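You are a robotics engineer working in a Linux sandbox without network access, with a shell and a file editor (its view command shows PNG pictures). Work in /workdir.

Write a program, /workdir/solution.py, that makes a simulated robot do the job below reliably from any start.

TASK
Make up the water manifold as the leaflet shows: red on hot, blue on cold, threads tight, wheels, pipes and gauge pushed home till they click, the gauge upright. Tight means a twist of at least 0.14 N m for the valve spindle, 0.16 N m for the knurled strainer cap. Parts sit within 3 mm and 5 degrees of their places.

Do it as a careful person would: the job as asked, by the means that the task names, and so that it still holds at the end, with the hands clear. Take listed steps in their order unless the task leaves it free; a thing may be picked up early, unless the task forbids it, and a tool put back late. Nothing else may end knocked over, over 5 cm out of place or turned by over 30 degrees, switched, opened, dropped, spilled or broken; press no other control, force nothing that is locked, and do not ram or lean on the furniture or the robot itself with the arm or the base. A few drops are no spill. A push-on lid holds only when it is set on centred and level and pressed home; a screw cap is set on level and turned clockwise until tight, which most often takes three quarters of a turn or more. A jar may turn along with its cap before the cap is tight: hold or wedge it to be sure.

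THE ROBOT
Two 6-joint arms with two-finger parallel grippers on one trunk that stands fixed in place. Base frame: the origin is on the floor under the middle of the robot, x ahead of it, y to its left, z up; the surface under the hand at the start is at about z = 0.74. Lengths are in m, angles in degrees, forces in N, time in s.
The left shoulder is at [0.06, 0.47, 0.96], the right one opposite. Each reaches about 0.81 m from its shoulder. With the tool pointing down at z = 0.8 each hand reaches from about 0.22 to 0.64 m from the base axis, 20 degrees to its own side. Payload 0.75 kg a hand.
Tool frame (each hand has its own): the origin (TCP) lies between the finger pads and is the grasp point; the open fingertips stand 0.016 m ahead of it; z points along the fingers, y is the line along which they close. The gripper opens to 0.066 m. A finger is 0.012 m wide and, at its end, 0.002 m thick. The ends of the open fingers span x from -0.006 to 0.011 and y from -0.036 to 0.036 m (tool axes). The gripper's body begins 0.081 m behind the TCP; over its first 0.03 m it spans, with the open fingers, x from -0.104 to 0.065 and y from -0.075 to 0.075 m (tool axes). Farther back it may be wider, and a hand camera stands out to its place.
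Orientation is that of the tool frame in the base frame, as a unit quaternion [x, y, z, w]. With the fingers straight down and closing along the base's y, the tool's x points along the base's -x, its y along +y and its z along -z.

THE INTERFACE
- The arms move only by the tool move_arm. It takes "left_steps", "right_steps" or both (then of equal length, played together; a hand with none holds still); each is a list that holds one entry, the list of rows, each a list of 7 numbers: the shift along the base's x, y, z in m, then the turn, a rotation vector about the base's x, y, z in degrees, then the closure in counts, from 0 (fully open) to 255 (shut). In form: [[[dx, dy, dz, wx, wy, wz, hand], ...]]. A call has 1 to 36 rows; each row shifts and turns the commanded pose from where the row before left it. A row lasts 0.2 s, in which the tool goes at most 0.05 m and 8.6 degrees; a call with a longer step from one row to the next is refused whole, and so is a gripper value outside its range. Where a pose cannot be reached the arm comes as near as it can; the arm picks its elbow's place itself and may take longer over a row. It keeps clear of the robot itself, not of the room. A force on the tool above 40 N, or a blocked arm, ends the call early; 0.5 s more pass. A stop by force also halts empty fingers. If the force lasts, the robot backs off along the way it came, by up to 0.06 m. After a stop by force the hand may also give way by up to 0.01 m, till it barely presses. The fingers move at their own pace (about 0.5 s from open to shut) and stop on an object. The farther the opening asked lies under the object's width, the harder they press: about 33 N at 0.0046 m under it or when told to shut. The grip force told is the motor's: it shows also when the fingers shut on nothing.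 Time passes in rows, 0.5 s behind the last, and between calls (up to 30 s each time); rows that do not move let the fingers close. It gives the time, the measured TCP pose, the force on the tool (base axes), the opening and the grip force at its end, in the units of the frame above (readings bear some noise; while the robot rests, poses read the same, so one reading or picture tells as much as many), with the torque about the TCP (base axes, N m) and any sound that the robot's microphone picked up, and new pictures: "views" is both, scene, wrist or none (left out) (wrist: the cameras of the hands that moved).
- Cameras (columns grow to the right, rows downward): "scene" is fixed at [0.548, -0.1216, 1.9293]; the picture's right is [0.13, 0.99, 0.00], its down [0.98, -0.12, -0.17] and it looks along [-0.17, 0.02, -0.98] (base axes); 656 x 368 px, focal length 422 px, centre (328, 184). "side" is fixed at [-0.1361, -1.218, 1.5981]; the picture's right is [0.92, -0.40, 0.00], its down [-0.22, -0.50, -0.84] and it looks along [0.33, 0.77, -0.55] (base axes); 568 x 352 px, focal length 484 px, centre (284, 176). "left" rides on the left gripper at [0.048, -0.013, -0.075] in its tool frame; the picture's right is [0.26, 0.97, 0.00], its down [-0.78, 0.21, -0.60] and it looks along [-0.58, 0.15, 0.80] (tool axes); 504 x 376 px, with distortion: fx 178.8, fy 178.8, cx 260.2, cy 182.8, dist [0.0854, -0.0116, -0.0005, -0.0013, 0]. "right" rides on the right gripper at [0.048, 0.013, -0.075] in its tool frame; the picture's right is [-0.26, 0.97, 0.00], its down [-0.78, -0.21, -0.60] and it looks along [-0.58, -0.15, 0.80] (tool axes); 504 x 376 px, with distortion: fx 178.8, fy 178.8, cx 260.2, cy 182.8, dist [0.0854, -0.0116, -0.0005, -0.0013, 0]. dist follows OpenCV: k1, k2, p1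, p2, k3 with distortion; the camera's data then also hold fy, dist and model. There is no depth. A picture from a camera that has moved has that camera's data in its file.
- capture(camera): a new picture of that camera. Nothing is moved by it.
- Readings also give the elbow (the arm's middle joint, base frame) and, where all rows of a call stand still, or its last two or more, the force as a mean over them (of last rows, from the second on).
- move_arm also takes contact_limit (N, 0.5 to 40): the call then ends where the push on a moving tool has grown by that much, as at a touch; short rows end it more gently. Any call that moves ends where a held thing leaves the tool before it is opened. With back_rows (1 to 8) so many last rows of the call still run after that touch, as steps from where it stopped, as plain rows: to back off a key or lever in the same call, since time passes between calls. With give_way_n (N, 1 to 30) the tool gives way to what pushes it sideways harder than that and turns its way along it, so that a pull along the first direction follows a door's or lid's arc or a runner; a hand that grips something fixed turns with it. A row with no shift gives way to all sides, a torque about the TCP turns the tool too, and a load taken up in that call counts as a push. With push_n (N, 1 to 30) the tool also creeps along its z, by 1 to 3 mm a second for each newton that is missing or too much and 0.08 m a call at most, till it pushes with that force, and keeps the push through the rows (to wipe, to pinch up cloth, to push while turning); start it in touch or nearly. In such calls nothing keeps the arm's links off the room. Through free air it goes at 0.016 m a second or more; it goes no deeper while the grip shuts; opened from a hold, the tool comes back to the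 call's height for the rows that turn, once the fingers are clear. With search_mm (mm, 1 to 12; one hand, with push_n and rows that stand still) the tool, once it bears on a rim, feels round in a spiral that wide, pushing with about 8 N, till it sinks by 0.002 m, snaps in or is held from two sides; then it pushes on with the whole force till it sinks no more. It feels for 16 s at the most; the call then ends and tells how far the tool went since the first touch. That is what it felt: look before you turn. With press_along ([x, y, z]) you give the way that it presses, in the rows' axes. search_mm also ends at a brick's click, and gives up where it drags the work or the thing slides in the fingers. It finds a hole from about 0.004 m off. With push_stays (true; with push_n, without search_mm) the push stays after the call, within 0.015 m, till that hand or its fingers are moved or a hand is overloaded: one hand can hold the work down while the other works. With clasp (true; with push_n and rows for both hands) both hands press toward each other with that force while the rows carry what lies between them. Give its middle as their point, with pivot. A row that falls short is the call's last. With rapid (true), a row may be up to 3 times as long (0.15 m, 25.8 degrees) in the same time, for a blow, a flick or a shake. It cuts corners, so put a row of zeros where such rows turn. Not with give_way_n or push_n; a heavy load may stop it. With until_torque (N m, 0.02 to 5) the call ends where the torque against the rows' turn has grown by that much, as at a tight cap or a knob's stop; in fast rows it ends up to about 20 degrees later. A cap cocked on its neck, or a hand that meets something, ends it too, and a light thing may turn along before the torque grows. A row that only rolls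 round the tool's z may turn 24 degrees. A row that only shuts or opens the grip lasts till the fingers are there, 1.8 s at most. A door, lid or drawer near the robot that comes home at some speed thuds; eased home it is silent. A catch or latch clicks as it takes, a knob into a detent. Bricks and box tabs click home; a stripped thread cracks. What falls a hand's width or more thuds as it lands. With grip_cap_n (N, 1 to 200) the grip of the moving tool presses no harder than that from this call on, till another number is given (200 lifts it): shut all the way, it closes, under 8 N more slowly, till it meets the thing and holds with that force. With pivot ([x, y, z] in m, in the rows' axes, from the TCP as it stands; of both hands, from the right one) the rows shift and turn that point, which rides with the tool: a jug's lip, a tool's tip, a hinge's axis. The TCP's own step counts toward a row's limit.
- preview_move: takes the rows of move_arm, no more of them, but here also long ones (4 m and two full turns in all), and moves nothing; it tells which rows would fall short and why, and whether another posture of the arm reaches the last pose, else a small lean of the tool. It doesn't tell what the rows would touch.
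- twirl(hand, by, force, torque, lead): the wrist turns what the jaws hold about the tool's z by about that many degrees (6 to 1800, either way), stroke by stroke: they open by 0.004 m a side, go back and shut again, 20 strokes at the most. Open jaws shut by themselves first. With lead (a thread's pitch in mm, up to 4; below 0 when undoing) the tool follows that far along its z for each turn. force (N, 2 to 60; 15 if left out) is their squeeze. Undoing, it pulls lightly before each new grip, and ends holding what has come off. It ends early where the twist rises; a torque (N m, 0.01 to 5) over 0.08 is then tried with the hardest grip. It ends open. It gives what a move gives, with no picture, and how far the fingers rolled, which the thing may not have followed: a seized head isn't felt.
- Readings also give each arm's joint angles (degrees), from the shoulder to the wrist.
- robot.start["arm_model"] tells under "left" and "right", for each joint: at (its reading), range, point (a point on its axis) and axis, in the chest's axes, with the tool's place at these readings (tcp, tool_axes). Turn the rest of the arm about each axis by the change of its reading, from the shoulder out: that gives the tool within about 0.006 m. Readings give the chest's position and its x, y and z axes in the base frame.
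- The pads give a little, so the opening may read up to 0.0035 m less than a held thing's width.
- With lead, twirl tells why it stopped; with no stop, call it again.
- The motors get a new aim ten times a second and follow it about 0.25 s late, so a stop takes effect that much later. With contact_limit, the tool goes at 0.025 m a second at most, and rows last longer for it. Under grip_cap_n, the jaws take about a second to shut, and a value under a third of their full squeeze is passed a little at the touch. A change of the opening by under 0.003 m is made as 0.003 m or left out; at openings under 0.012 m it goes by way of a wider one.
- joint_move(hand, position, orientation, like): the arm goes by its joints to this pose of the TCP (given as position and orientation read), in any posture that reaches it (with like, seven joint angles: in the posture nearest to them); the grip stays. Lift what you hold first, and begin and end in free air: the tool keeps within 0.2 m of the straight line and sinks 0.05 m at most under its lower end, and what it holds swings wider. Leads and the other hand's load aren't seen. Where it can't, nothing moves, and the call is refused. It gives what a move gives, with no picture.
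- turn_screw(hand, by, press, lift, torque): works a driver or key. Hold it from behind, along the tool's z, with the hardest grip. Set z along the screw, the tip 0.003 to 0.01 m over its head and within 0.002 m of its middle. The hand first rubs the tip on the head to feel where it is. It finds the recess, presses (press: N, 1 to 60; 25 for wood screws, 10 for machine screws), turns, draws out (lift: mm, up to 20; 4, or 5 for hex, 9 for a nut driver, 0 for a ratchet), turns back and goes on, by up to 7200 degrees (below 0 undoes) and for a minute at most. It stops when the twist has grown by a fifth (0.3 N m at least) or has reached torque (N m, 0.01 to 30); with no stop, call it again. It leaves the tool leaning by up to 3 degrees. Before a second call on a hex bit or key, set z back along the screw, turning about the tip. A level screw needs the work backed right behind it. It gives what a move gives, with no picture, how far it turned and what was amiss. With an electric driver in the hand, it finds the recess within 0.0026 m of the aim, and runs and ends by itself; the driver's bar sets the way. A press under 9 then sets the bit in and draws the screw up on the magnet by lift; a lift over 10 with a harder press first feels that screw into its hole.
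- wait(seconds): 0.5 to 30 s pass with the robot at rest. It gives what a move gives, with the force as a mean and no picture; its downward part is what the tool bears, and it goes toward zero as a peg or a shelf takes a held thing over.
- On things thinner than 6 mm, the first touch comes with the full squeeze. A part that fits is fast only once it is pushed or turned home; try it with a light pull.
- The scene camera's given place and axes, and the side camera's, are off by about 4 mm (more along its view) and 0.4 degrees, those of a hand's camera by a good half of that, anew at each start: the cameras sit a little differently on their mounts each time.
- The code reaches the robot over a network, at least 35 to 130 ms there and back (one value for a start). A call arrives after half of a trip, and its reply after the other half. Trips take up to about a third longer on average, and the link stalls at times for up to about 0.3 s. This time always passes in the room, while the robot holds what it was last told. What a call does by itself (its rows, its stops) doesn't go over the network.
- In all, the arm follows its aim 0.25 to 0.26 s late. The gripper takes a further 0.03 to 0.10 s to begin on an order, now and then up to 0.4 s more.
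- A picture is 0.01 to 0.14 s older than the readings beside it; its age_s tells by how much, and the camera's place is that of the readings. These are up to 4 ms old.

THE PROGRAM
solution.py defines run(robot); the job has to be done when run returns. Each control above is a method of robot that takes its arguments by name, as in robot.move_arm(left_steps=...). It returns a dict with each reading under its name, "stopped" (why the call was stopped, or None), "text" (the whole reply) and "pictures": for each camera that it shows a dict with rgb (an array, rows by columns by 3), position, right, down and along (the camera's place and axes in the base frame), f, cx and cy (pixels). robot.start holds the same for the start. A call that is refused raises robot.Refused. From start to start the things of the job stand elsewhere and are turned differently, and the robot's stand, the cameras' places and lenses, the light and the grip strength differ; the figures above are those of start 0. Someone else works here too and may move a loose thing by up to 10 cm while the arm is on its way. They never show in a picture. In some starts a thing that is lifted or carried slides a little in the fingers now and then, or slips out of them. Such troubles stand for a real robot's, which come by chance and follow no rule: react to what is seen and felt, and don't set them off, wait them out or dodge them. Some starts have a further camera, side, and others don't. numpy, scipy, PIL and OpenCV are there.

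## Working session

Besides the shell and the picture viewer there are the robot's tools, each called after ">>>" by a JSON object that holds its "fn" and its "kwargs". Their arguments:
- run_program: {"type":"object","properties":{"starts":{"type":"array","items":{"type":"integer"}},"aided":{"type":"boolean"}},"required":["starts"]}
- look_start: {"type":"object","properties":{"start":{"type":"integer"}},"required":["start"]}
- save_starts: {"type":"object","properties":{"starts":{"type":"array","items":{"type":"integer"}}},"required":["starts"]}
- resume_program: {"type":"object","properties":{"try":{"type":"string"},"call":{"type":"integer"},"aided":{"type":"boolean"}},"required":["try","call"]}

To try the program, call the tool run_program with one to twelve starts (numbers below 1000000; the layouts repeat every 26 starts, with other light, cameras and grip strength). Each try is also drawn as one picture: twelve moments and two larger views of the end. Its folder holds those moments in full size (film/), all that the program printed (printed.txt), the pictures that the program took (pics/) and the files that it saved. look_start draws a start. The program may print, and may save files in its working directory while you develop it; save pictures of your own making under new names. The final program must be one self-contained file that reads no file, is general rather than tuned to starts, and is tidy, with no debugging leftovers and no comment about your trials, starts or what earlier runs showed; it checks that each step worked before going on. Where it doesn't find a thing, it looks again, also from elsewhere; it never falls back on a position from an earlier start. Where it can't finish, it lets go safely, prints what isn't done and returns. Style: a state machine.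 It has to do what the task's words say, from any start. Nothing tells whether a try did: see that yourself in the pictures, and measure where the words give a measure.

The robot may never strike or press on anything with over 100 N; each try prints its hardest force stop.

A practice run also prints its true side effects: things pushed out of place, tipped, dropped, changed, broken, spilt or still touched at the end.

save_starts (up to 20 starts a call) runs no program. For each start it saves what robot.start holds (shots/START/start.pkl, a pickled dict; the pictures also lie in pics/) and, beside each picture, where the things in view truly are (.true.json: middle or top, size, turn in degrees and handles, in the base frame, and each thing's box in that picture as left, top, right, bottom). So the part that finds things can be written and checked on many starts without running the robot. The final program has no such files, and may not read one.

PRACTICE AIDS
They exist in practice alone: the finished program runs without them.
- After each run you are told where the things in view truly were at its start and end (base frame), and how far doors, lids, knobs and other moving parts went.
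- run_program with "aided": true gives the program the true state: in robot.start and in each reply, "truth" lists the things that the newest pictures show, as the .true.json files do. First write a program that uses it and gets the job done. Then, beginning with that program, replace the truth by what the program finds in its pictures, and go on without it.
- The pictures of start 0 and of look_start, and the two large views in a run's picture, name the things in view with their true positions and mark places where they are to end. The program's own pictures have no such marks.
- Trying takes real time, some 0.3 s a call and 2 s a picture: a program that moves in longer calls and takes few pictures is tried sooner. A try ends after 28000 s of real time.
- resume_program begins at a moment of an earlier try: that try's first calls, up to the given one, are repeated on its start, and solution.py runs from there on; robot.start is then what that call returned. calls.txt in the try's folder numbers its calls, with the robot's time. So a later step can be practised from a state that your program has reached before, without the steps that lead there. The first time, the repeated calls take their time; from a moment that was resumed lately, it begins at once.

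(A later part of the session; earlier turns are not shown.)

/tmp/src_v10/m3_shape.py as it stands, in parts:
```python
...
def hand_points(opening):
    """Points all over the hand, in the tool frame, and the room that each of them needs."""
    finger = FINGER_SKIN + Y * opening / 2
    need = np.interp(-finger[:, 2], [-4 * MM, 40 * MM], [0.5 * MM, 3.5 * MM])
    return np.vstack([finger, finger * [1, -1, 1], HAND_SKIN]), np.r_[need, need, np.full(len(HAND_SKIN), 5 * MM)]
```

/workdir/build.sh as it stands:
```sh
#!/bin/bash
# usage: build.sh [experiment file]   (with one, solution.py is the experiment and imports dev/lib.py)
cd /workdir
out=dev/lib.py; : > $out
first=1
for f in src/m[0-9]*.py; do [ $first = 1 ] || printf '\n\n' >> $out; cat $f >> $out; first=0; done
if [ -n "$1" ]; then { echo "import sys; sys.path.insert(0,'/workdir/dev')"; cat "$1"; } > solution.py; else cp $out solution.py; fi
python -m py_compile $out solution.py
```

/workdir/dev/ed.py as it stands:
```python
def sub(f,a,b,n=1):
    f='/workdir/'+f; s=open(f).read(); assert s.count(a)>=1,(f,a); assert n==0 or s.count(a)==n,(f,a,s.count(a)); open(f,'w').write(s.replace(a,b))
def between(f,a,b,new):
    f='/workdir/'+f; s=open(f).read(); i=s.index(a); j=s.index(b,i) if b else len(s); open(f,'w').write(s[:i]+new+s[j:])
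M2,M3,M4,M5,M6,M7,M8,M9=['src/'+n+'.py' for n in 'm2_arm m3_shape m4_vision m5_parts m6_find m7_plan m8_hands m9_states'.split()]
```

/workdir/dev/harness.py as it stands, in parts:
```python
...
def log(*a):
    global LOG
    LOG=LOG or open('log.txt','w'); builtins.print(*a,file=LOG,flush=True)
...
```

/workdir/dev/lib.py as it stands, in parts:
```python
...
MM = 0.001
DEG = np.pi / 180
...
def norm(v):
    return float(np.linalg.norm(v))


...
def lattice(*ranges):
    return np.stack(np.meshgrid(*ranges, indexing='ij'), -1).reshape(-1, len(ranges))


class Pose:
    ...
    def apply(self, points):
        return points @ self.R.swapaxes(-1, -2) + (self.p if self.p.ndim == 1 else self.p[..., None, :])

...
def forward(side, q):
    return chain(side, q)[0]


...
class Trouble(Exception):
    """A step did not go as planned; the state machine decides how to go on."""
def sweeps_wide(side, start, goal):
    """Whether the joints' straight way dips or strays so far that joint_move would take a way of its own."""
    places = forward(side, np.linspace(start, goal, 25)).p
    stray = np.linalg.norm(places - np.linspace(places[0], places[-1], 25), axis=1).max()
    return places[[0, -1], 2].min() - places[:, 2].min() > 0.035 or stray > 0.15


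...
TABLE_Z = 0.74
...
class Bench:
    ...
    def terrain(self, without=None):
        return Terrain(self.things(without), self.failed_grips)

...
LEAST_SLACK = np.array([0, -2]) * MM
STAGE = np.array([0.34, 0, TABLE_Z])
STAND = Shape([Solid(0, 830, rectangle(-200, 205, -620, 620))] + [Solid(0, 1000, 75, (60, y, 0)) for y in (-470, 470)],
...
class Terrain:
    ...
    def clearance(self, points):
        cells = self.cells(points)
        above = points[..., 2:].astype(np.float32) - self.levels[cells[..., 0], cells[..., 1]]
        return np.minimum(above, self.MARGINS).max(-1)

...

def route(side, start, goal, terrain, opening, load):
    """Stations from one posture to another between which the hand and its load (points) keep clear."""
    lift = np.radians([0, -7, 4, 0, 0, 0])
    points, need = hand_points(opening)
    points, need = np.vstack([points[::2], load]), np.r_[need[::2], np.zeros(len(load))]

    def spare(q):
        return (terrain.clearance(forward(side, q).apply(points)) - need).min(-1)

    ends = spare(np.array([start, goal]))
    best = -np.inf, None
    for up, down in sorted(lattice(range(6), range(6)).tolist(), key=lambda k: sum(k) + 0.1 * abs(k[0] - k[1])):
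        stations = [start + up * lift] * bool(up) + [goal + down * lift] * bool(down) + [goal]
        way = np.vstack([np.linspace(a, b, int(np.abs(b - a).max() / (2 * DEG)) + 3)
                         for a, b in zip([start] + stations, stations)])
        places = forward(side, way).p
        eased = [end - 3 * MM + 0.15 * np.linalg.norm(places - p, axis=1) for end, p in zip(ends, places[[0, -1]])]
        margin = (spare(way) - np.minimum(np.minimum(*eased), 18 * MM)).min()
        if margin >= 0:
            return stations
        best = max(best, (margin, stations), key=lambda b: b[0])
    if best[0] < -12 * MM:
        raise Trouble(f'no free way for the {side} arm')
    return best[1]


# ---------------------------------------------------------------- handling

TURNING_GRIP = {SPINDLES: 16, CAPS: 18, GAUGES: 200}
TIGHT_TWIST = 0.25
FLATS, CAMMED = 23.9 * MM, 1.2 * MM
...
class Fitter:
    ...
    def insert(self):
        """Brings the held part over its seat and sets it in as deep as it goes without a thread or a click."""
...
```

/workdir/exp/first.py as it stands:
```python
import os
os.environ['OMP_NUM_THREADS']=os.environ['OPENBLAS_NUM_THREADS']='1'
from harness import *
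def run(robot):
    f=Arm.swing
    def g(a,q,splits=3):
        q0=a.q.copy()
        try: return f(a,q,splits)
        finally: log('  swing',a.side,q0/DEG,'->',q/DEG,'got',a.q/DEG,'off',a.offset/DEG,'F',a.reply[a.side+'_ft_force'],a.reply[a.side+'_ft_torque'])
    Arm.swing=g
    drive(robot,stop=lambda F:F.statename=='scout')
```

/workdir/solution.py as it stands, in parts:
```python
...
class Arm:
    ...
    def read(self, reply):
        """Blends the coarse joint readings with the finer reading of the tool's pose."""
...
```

View /workdir/runs/044_start1032/film.png

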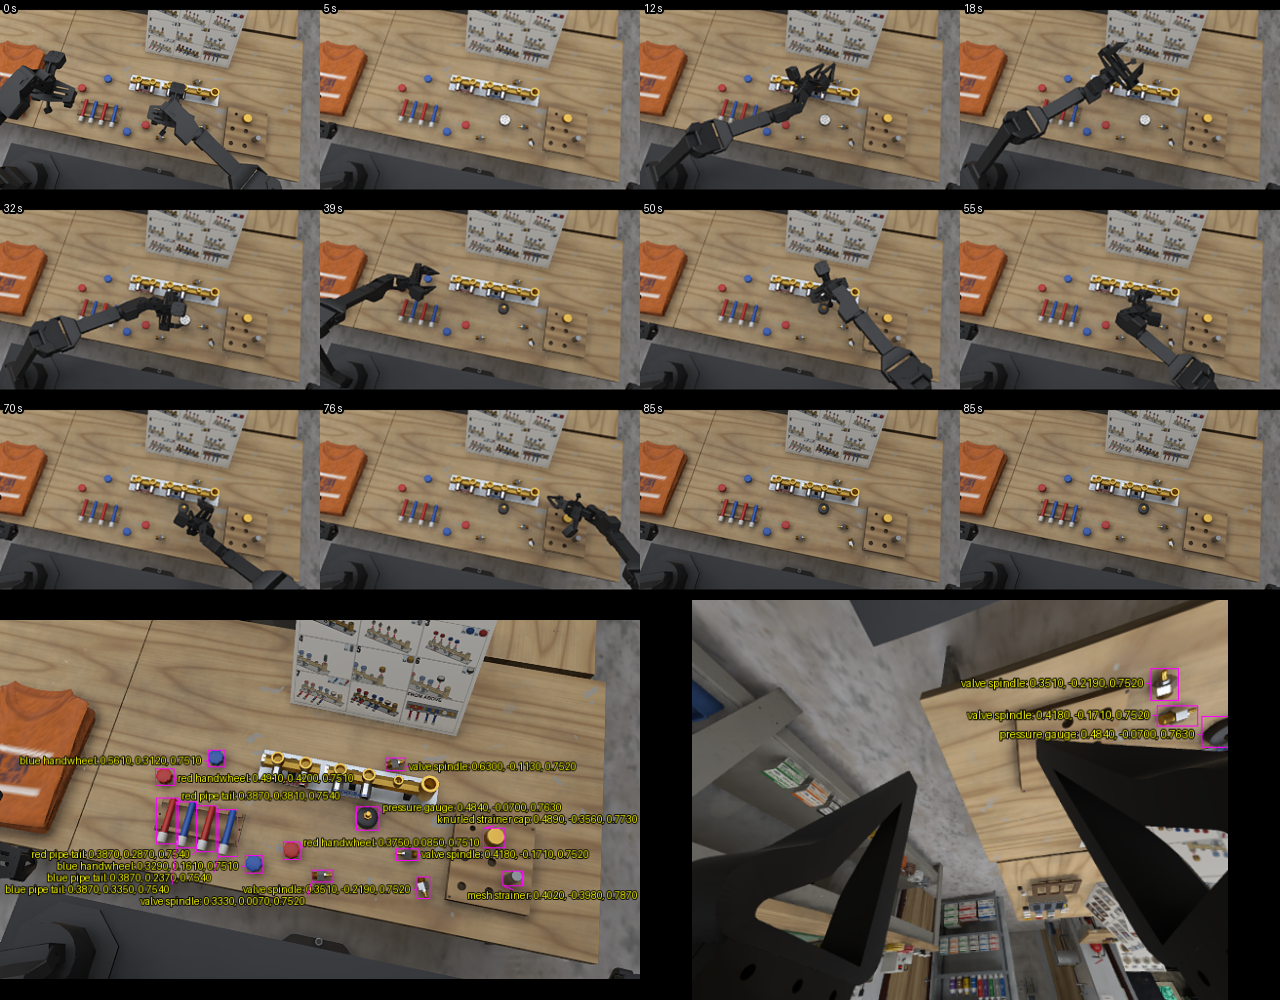

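```bash
cd /workdir; grep -n "^STRAINER =" -A2 src/m3_shape.py; grep -n "^BOARD" -A2 src/m3_shape.py; cat > t3.py <<'E'
import sys; sys.path.insert(0,'dev')
from ed import *
sub(M2,"or stray > 0.15","or stray > 0.18")
between(M7,"def route(",None,'''def route(side, start, goal, terrain, opening, load):
    """Stations from one posture to another between which the hand and its load (points) keep clear.

    They do not dip among the loose parts either, since the place of one may not be known.
    """
    lift = np.radians([0, -7, 4, 0, 0, 0])
    points, need = hand_points(opening)
    points, need = np.vstack([points[::2], load]), np.r_[need[::2], np.zeros(len(load))]

    def room(q):
        skin = forward(side, q).apply(points)
        return (terrain.clearance(skin) - need).min(-1), skin[..., 2].min()

    ends, lower_end = room(np.array([start, goal]))
    floor = min(lower_end - 8 * MM, TABLE_Z + ABOVE_PARTS)
    best = -np.inf, None
    for up, down in sorted(lattice(range(6), range(6)).tolist(), key=lambda k: sum(k) + 0.1 * abs(k[0] - k[1])):
        stations = [start + up * lift] * bool(up) + [goal + down * lift] * bool(down) + [goal]
        way = np.vstack([np.linspace(a, b, int(np.abs(b - a).max() / (2 * DEG)) + 3)
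                         for a, b in zip([start] + stations, stations)])
        places, (spare, lowest) = forward(side, way).p, room(way)
        eased = [end - 3 * MM + 0.15 * np.linalg.norm(places - p, axis=1) for end, p in zip(ends, places[[0, -1]])]
        margin = min((spare - np.minimum(np.minimum(*eased), 18 * MM)).min(), (lowest - floor) / 4)
        if margin >= 0:
            return stations
        best = max(best, (margin, stations), key=lambda b: b[0])
    if best[0] < -12 * MM:
        raise Trouble(f'no free way for the {side} arm')
    return best[1]
''')
sub(M7,"STAGE = np.array","ABOVE_PARTS = 0.1\nSTAGE = np.array")
E
python t3.py; ./build.sh exp/first.py; cat > t3.py <<'E'
import sys,re; sys.path.insert(0,'dev')
from replay import *
for run in ('043_start1032','044_start1032'):
    calls=[l.split() for l in open(f'runs/{run}/calls.txt') if l.strip() and l.split()[0].isdigit()]
    dur=[float(b[1])-float(a[1]) for a,b in zip([[0,0]]+calls,calls) if b[3]=='joint_move']
    L=[l for l in open(f'runs/{run}/log.txt') if 'swing' in l]
    legs=[];prev=None
    for l in L:
        side=l.split()[1]; a,b,g=[np.radians([float(x) for x in s.split()]) for s in re.findall(r'\[([^\]]*)\]',l)[:3]]
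        if prev is not None and np.allclose(prev,g): continue
        prev=g; legs.append((side,a,b))
    print(run,len(dur),len(legs))
    for (side,a,b),t in zip(legs,dur):
        p=forward(side,np.linspace(a,b,41)).p; d=p[-1]-p[0]; u=np.clip((p-p[0])@d/(d@d),0,1); seg=np.linalg.norm(p-p[0]-u[:,None]*d,axis=1).max()
        print('dip %3.0f stray %3.0f len %4.0f maxq %3.0f t %.1f'%((p[[0,-1],2].min()-p[:,2].min())*1000,seg*1000,np.linalg.norm(np.diff(p,axis=0),axis=1).sum()*1000,np.abs(b-a).max()/DEG,t))
E
OMP_NUM_THREADS=1 python t3.py
```

```text
145:STRAINER = Shape([Solid(1.5, 42, 11.5, shows='side', rings=[(11.5, 3), (11.5, 27.5)]),
146-                  Solid(42, 53.5, 11.5, shows='side', rings=[(11.5, 52)], tint='steel'),
147-                  Solid(0, 55, 10.45, shows='foot top')], 1.5)
129:BOARD_TOP = 20
130:BOARD = Shape([Solid(0, BOARD_TOP, rectangle(-100, 100, -90, 90), shows='top')]
131-              + [Solid(0, BOARD_TOP + 0.2, r, (x, y, 0), shows='top')
132-                 for x, y, r in ((-66, 0, 9.5), (0, 0, 9.5), (-66, 60, 9.5), (0, 60, 9.5), (70, 50, 6.5))], 5)
043_start1032 20 20
dip   0 stray  31 len  238 maxq  47 t 1.7
dip   0 stray 151 len  623 maxq  87 t 2.5
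dip   0 stray 151 len  672 maxq  78 t 2.7
dip   0 stray 172 len  446 maxq 135 t 4.4
dip   0 stray 341 len  909 maxq 285 t 6.8
dip   0 stray 258 len  735 maxq 302 t 6.8
dip  60 stray 166 len  554 maxq 197 t 4.8
dip   5 stray 132 len  337 maxq 132 t 3.4
dip   0 stray  15 len  138 maxq  82 t 2.1
dip   0 stray  12 len  154 maxq  82 t 2.0
dip   0 stray 158 len  649 maxq 179 t 3.3
dip   0 stray 152 len  673 maxq  86 t 2.5
dip   0 stray 178 len  489 maxq 139 t 4.2
dip   0 stray 340 len  873 maxq 282 t 6.8
dip   0 stray  93 len  220 maxq 157 t 3.3
dip   0 stray  36 len  147 maxq 262 t 4.2
dip   8 stray  30 len  182 maxq 234 t 3.9
dip   0 stray   0 len   38 maxq   7 t 1.0
dip  82 stray 112 len  323 maxq 242 t 3.0
dip   0 stray  94 len  526 maxq  69 t 2.1
044_start1032 32 32
dip   0 stray  31 len  238 maxq  47 t 1.7
dip   0 stray  45 len  358 maxq  44 t 1.7
dip   0 stray  37 len  266 maxq  44 t 1.6
dip   0 stray  37 len  286 maxq  39 t 2.0
dip   0 stray  45 len  386 maxq  39 t 1.6
dip   0 stray  49 len  213 maxq  68 t 2.9
dip   0 stray  45 len  236 maxq  68 t 2.1
dip   0 stray 115 len  467 maxq 142 t 4.0
dip   0 stray 116 len  461 maxq 143 t 3.6
dip   0 stray 116 len  382 maxq 151 t 3.9
dip   0 stray  84 len  356 maxq 151 t 3.7
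dip   0 stray  81 len  309 maxq  98 t 2.8
dip   0 stray  22 len  112 maxq  50 t 1.8
dip   1 stray  21 len  132 maxq  50 t 1.7
dip   4 stray 132 len  338 maxq 132 t 3.4
dip   0 stray 121 len  291 maxq 164 t 3.2
dip   0 stray  47 len  377 maxq  89 t 2.2
dip   0 stray  41 len  271 maxq  89 t 1.9
dip   0 stray  38 len  289 maxq  43 t 1.7
dip   0 stray  44 len  384 maxq  43 t 1.6
dip   0 stray  50 len  221 maxq  69 t 2.9
dip   0 stray  49 len  265 maxq  70 t 2.1
dip   0 stray 102 len  442 maxq 141 t 4.0
dip   0 stray 100 len  431 maxq 141 t 3.6
dip   0 stray  92 len  223 maxq 157 t 3.2
dip   0 stray  37 len  147 maxq 263 t 4.3
dip   9 stray  31 len  183 maxq 233 t 4.0
dip   0 stray   1 len   39 maxq   7 t 0.9
dip   1 stray  16 len  131 maxq 121 t 2.7
dip   0 stray  26 len  191 maxq 121 t 2.6
dip   0 stray  69 len  448 maxq  51 t 1.9
dip   0 stray  47 len  256 maxq  51 t 1.8
```

>>> {"fn": "run_program", "kwargs": {"starts": [1032,1024,1027,1029]}}

```text
start 1032: the program ran to its end; ended at 86 s after 48 calls; force stops 0; side effects: none; picture: runs/045_start1032/film.png
truly, at the start (base frame, m): mesh strainer middle [0.402, -0.398, 0.787], turned -91.0 degrees; valve spindle middle [0.418, -0.171, 0.752], turned -172.0 degrees; red handwheel middle [0.375, 0.085, 0.751], turned 31.0 degrees; red pipe tail middle [0.387, 0.287, 0.754], turned -90.0 degrees; valve spindle middle [0.351, -0.219, 0.752], turned -66.0 degrees; red handwheel middle [0.491, 0.42, 0.751], turned -91.0 degrees; red pipe tail middle [0.387, 0.381, 0.754], turned -90.0 degrees; valve spindle middle [0.333, 0.007, 0.752], turned 14.0 degrees; blue handwheel middle [0.329, 0.161, 0.751], turned -22.0 degrees; blue pipe tail middle [0.387, 0.237, 0.754], turned -90.0 degrees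; valve spindle middle [0.63, -0.113, 0.752], turned 25.0 degrees; blue handwheel middle [0.561, 0.312, 0.751], turned 139.0 degrees; blue pipe tail middle [0.387, 0.335, 0.754], turned -90.0 degrees; knurled strainer cap middle [0.489, -0.356, 0.773], turned -108.0 degrees; pressure gauge middle [0.426, -0.084, 0.763], turned 103.0 degrees
truly, at the end (base frame, m): mesh strainer middle [0.402, -0.398, 0.787], turned -91.0 degrees; valve spindle middle [0.418, -0.171, 0.752], turned -172.0 degrees; red handwheel middle [0.375, 0.085, 0.751], turned 31.0 degrees; red pipe tail middle [0.387, 0.287, 0.754], turned -90.0 degrees; valve spindle middle [0.351, -0.219, 0.752], turned -66.0 degrees; red handwheel middle [0.491, 0.42, 0.751], turned -91.0 degrees; red pipe tail middle [0.387, 0.381, 0.754], turned -90.0 degrees; valve spindle middle [0.333, 0.007, 0.752], turned 14.0 degrees; blue handwheel middle [0.329, 0.161, 0.751], turned -22.0 degrees; blue pipe tail middle [0.387, 0.237, 0.754], turned -90.0 degrees; valve spindle middle [0.63, -0.113, 0.752], turned 25.0 degrees; blue handwheel middle [0.561, 0.312, 0.751], turned 139.0 degrees; blue pipe tail middle [0.387, 0.335, 0.754], turned -90.0 degrees; knurled strainer cap middle [0.489, -0.356, 0.773], turned -108.0 degrees; pressure gauge middle [0.426, -0.084, 0.763], turned 103.0 degrees

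start 1024: the program ran to its end; ended at 92 s after 53 calls; force stops 0; side effects: none; picture: runs/045_start1024/film.png
truly, at the start (base frame, m): mesh strainer middle [0.427, -0.478, 0.787], turned -112.0 degrees; valve spindle middle [0.601, -0.153, 0.755], turned 179.0 degrees; red handwheel middle [0.665, 0.078, 0.751], turned -146.0 degrees; red pipe tail middle [0.387, 0.187, 0.754], turned -90.0 degrees; valve spindle middle [0.389, -0.319, 0.752], turned 141.0 degrees; red handwheel middle [0.531, 0.202, 0.751], turned 134.0 degrees; red pipe tail middle [0.387, 0.281, 0.754], turned -90.0 degrees; valve spindle middle [0.623, -0.36, 0.752], turned -168.0 degrees; blue handwheel middle [0.504, 0.299, 0.751], turned 19.0 degrees; blue pipe tail middle [0.387, 0.137, 0.754], turned -90.0 degrees; valve spindle middle [0.47, -0.267, 0.752], turned -135.0 degrees; blue handwheel middle [0.453, 0.432, 0.751], turned 97.0 degrees; blue pipe tail middle [0.387, 0.235, 0.754], turned -90.0 degrees; knurled strainer cap middle [0.481, -0.48, 0.773], turned -87.0 degrees; pressure gauge middle [0.476, -0.066, 0.763], turned -6.0 degrees
truly, at the end (base frame, m): mesh strainer middle [0.427, -0.478, 0.787], turned -112.0 degrees; valve spindle middle [0.601, -0.153, 0.755], turned 179.0 degrees; red handwheel middle [0.665, 0.078, 0.751], turned -146.0 degrees; red pipe tail middle [0.387, 0.187, 0.754], turned -90.0 degrees; valve spindle middle [0.389, -0.319, 0.752], turned 141.0 degrees; red handwheel middle [0.531, 0.202, 0.751], turned 134.0 degrees; red pipe tail middle [0.387, 0.281, 0.754], turned -90.0 degrees; valve spindle middle [0.623, -0.36, 0.752], turned -168.0 degrees; blue handwheel middle [0.504, 0.299, 0.751], turned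 19.0 degrees; blue pipe tail middle [0.387, 0.137, 0.754], turned -90.0 degrees; valve spindle middle [0.47, -0.267, 0.752], turned -135.0 degrees; blue handwheel middle [0.453, 0.432, 0.751], turned 97.0 degrees; blue pipe tail middle [0.387, 0.235, 0.754], turned -90.0 degrees; knurled strainer cap middle [0.481, -0.48, 0.773], turned -87.0 degrees; pressure gauge middle [0.476, -0.066, 0.763], turned -6.0 degrees; folded orange t-shirt middle [0.495, 0.688, 0.769], turned -89.0 degrees

start 1027: the program ran to its end; ended at 96 s after 55 calls; force stops 0; side effects: none; picture: runs/045_start1027/film.png
truly, at the start (base frame, m): mesh strainer middle [0.398, -0.413, 0.787], turned -75.0 degrees; valve spindle middle [0.482, 0.017, 0.752], turned 125.0 degrees; red handwheel middle [0.305, 0.084, 0.751], turned 84.0 degrees; red pipe tail middle [0.387, 0.287, 0.754], turned -90.0 degrees; valve spindle middle [0.415, -0.008, 0.752], turned 158.0 degrees; red handwheel middle [0.483, 0.179, 0.751], turned -68.0 degrees; red pipe tail middle [0.387, 0.381, 0.754], turned -90.0 degrees; valve spindle middle [0.288, -0.358, 0.752], turned -14.0 degrees; blue handwheel middle [0.509, 0.273, 0.751], turned 105.0 degrees; blue pipe tail middle [0.387, 0.237, 0.754], turned -90.0 degrees; valve spindle middle [0.473, -0.121, 0.752], turned 25.0 degrees; blue handwheel middle [0.433, 0.101, 0.751], turned 172.0 degrees; blue pipe tail middle [0.387, 0.335, 0.754], turned -90.0 degrees; knurled strainer cap middle [0.467, -0.419, 0.773], turned -73.0 degrees; pressure gauge middle [0.382, -0.108, 0.763], turned -134.0 degrees
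truly, at the end (base frame, m): mesh strainer middle [0.398, -0.413, 0.787], turned -75.0 degrees; valve spindle middle [0.482, 0.017, 0.752], turned 125.0 degrees; red handwheel middle [0.305, 0.084, 0.751], turned 84.0 degrees; red pipe tail middle [0.387, 0.287, 0.754], turned -90.0 degrees; valve spindle middle [0.415, -0.008, 0.752], turned 158.0 degrees; red handwheel middle [0.483, 0.179, 0.751], turned -68.0 degrees; red pipe tail middle [0.387, 0.381, 0.754], turned -90.0 degrees; valve spindle middle [0.288, -0.358, 0.752], turned -14.0 degrees; blue handwheel middle [0.509, 0.273, 0.751], turned 105.0 degrees; blue pipe tail middle [0.387, 0.237, 0.754], turned -90.0 degrees; valve spindle middle [0.473, -0.121, 0.752], turned 25.0 degrees; blue handwheel middle [0.433, 0.101, 0.751], turned 172.0 degrees; blue pipe tail middle [0.387, 0.335, 0.754], turned -90.0 degrees; knurled strainer cap middle [0.467, -0.419, 0.773], turned -73.0 degrees; pressure gauge middle [0.382, -0.108, 0.763], turned -134.0 degrees

start 1029: the program ran to its end; ended at 87 s after 50 calls; force stops 0; side effects: none; picture: runs/045_start1029/film.png
truly, at the start (base frame, m): mesh strainer middle [0.342, -0.458, 0.787], turned -98.0 degrees; valve spindle middle [0.282, -0.548, 0.752], turned -113.0 degrees; red handwheel middle [0.616, 0.031, 0.751], turned -115.0 degrees; red pipe tail middle [0.337, 0.237, 0.754], turned -90.0 degrees; valve spindle middle [0.591, -0.358, 0.752], turned -78.0 degrees; red handwheel middle [0.61, 0.245, 0.751], turned -7.0 degrees; red pipe tail middle [0.337, 0.331, 0.754], turned -90.0 degrees; valve spindle middle [0.393, -0.118, 0.752], turned 77.0 degrees; blue handwheel middle [0.461, 0.215, 0.751], turned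 168.0 degrees; blue pipe tail middle [0.337, 0.187, 0.754], turned -90.0 degrees; valve spindle middle [0.291, -0.162, 0.752], turned 139.0 degrees; blue handwheel middle [0.302, 0.419, 0.751], turned 171.0 degrees; blue pipe tail middle [0.337, 0.285, 0.754], turned -90.0 degrees; knurled strainer cap middle [0.425, -0.451, 0.773], turned -98.0 degrees; pressure gauge middle [0.29, -0.268, 0.763], turned 111.0 degrees; leaflet middle [0.761, 0.002, 0.873], turned -88.0 degrees
truly, at the end (base frame, m): mesh strainer middle [0.342, -0.458, 0.787], turned -98.0 degrees; valve spindle middle [0.282, -0.548, 0.752], turned -113.0 degrees; red handwheel middle [0.616, 0.031, 0.751], turned -115.0 degrees; red pipe tail middle [0.337, 0.237, 0.754], turned -90.0 degrees; valve spindle middle [0.591, -0.358, 0.752], turned -78.0 degrees; red handwheel middle [0.61, 0.245, 0.751], turned -7.0 degrees; red pipe tail middle [0.337, 0.331, 0.754], turned -90.0 degrees; valve spindle middle [0.393, -0.118, 0.752], turned 77.0 degrees; blue handwheel middle [0.461, 0.215, 0.751], turned 168.0 degrees; blue pipe tail middle [0.337, 0.187, 0.754], turned -90.0 degrees; valve spindle middle [0.291, -0.162, 0.752], turned 139.0 degrees; blue handwheel middle [0.302, 0.419, 0.751], turned 171.0 degrees; blue pipe tail middle [0.337, 0.285, 0.754], turned -90.0 degrees; knurled strainer cap middle [0.425, -0.451, 0.773], turned -98.0 degrees; pressure gauge middle [0.29, -0.268, 0.763], turned 111.0 degrees; folded orange t-shirt middle [0.445, 0.738, 0.769], turned -89.0 degrees
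```

```bash
cd /workdir; ./build.sh; wc -l solution.py; awk 'length>120' solution.py | wc -l; python -c "import ast;ast.parse(open('solution.py').read())"; grep -c "harness\|open(" solution.py; cp solution.py /tmp/solution_v10.py; rm -rf /tmp/src_v10; cp -r src /tmp/src_v10; diff /tmp/solution_v9.py solution.py
```

```text
2487 solution.py
0
0
195a196,202
> def sweeps_wide(side, start, goal):
>     """Whether the joints' straight way dips or strays so far that joint_move would take a way of its own."""
>     places = forward(side, np.linspace(start, goal, 25)).p
>     stray = np.linalg.norm(places - np.linspace(places[0], places[-1], 25), axis=1).max()
>     return places[[0, -1], 2].min() - places[:, 2].min() > 0.035 or stray > 0.18
> 
> 
251a259,260
>         if splits and sweeps_wide(self.side, self.q, q):
>             return self.swing_in_halves(q, splits - 1)
262,263c271
<             self.swing((self.q + q) / 2, splits - 1)
<             return self.swing(q, splits - 1)
---
>             return self.swing_in_halves(q, splits - 1)
266a275,278
>     def swing_in_halves(self, q, splits):
>         self.swing((self.q + q) / 2, splits)
>         self.swing(q, splits)
> 
1353a1366
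> ABOVE_PARTS = 0.1
1813c1826,1829
<     """Stations from one posture to another between which the hand and its load (points) keep clear."""
---
>     """Stations from one posture to another between which the hand and its load (points) keep clear.
> 
>     They do not dip among the loose parts either, since the place of one may not be known.
>     """
1818,1819c1834,1836
<     def spare(q):
<         return (terrain.clearance(forward(side, q).apply(points)) - need).min(-1)
---
>     def room(q):
>         skin = forward(side, q).apply(points)
>         return (terrain.clearance(skin) - need).min(-1), skin[..., 2].min()
1821c1838,1839
<     ends = spare(np.array([start, goal]))
---
>     ends, lower_end = room(np.array([start, goal]))
>     floor = min(lower_end - 8 * MM, TABLE_Z + ABOVE_PARTS)
1827c1845
<         places = forward(side, way).p
---
>         places, (spare, lowest) = forward(side, way).p, room(way)
1829c1847
<         margin = (spare(way) - np.minimum(np.minimum(*eased), 18 * MM)).min()
---
>         margin = min((spare - np.minimum(np.minimum(*eased), 18 * MM)).min(), (lowest - floor) / 4)
```

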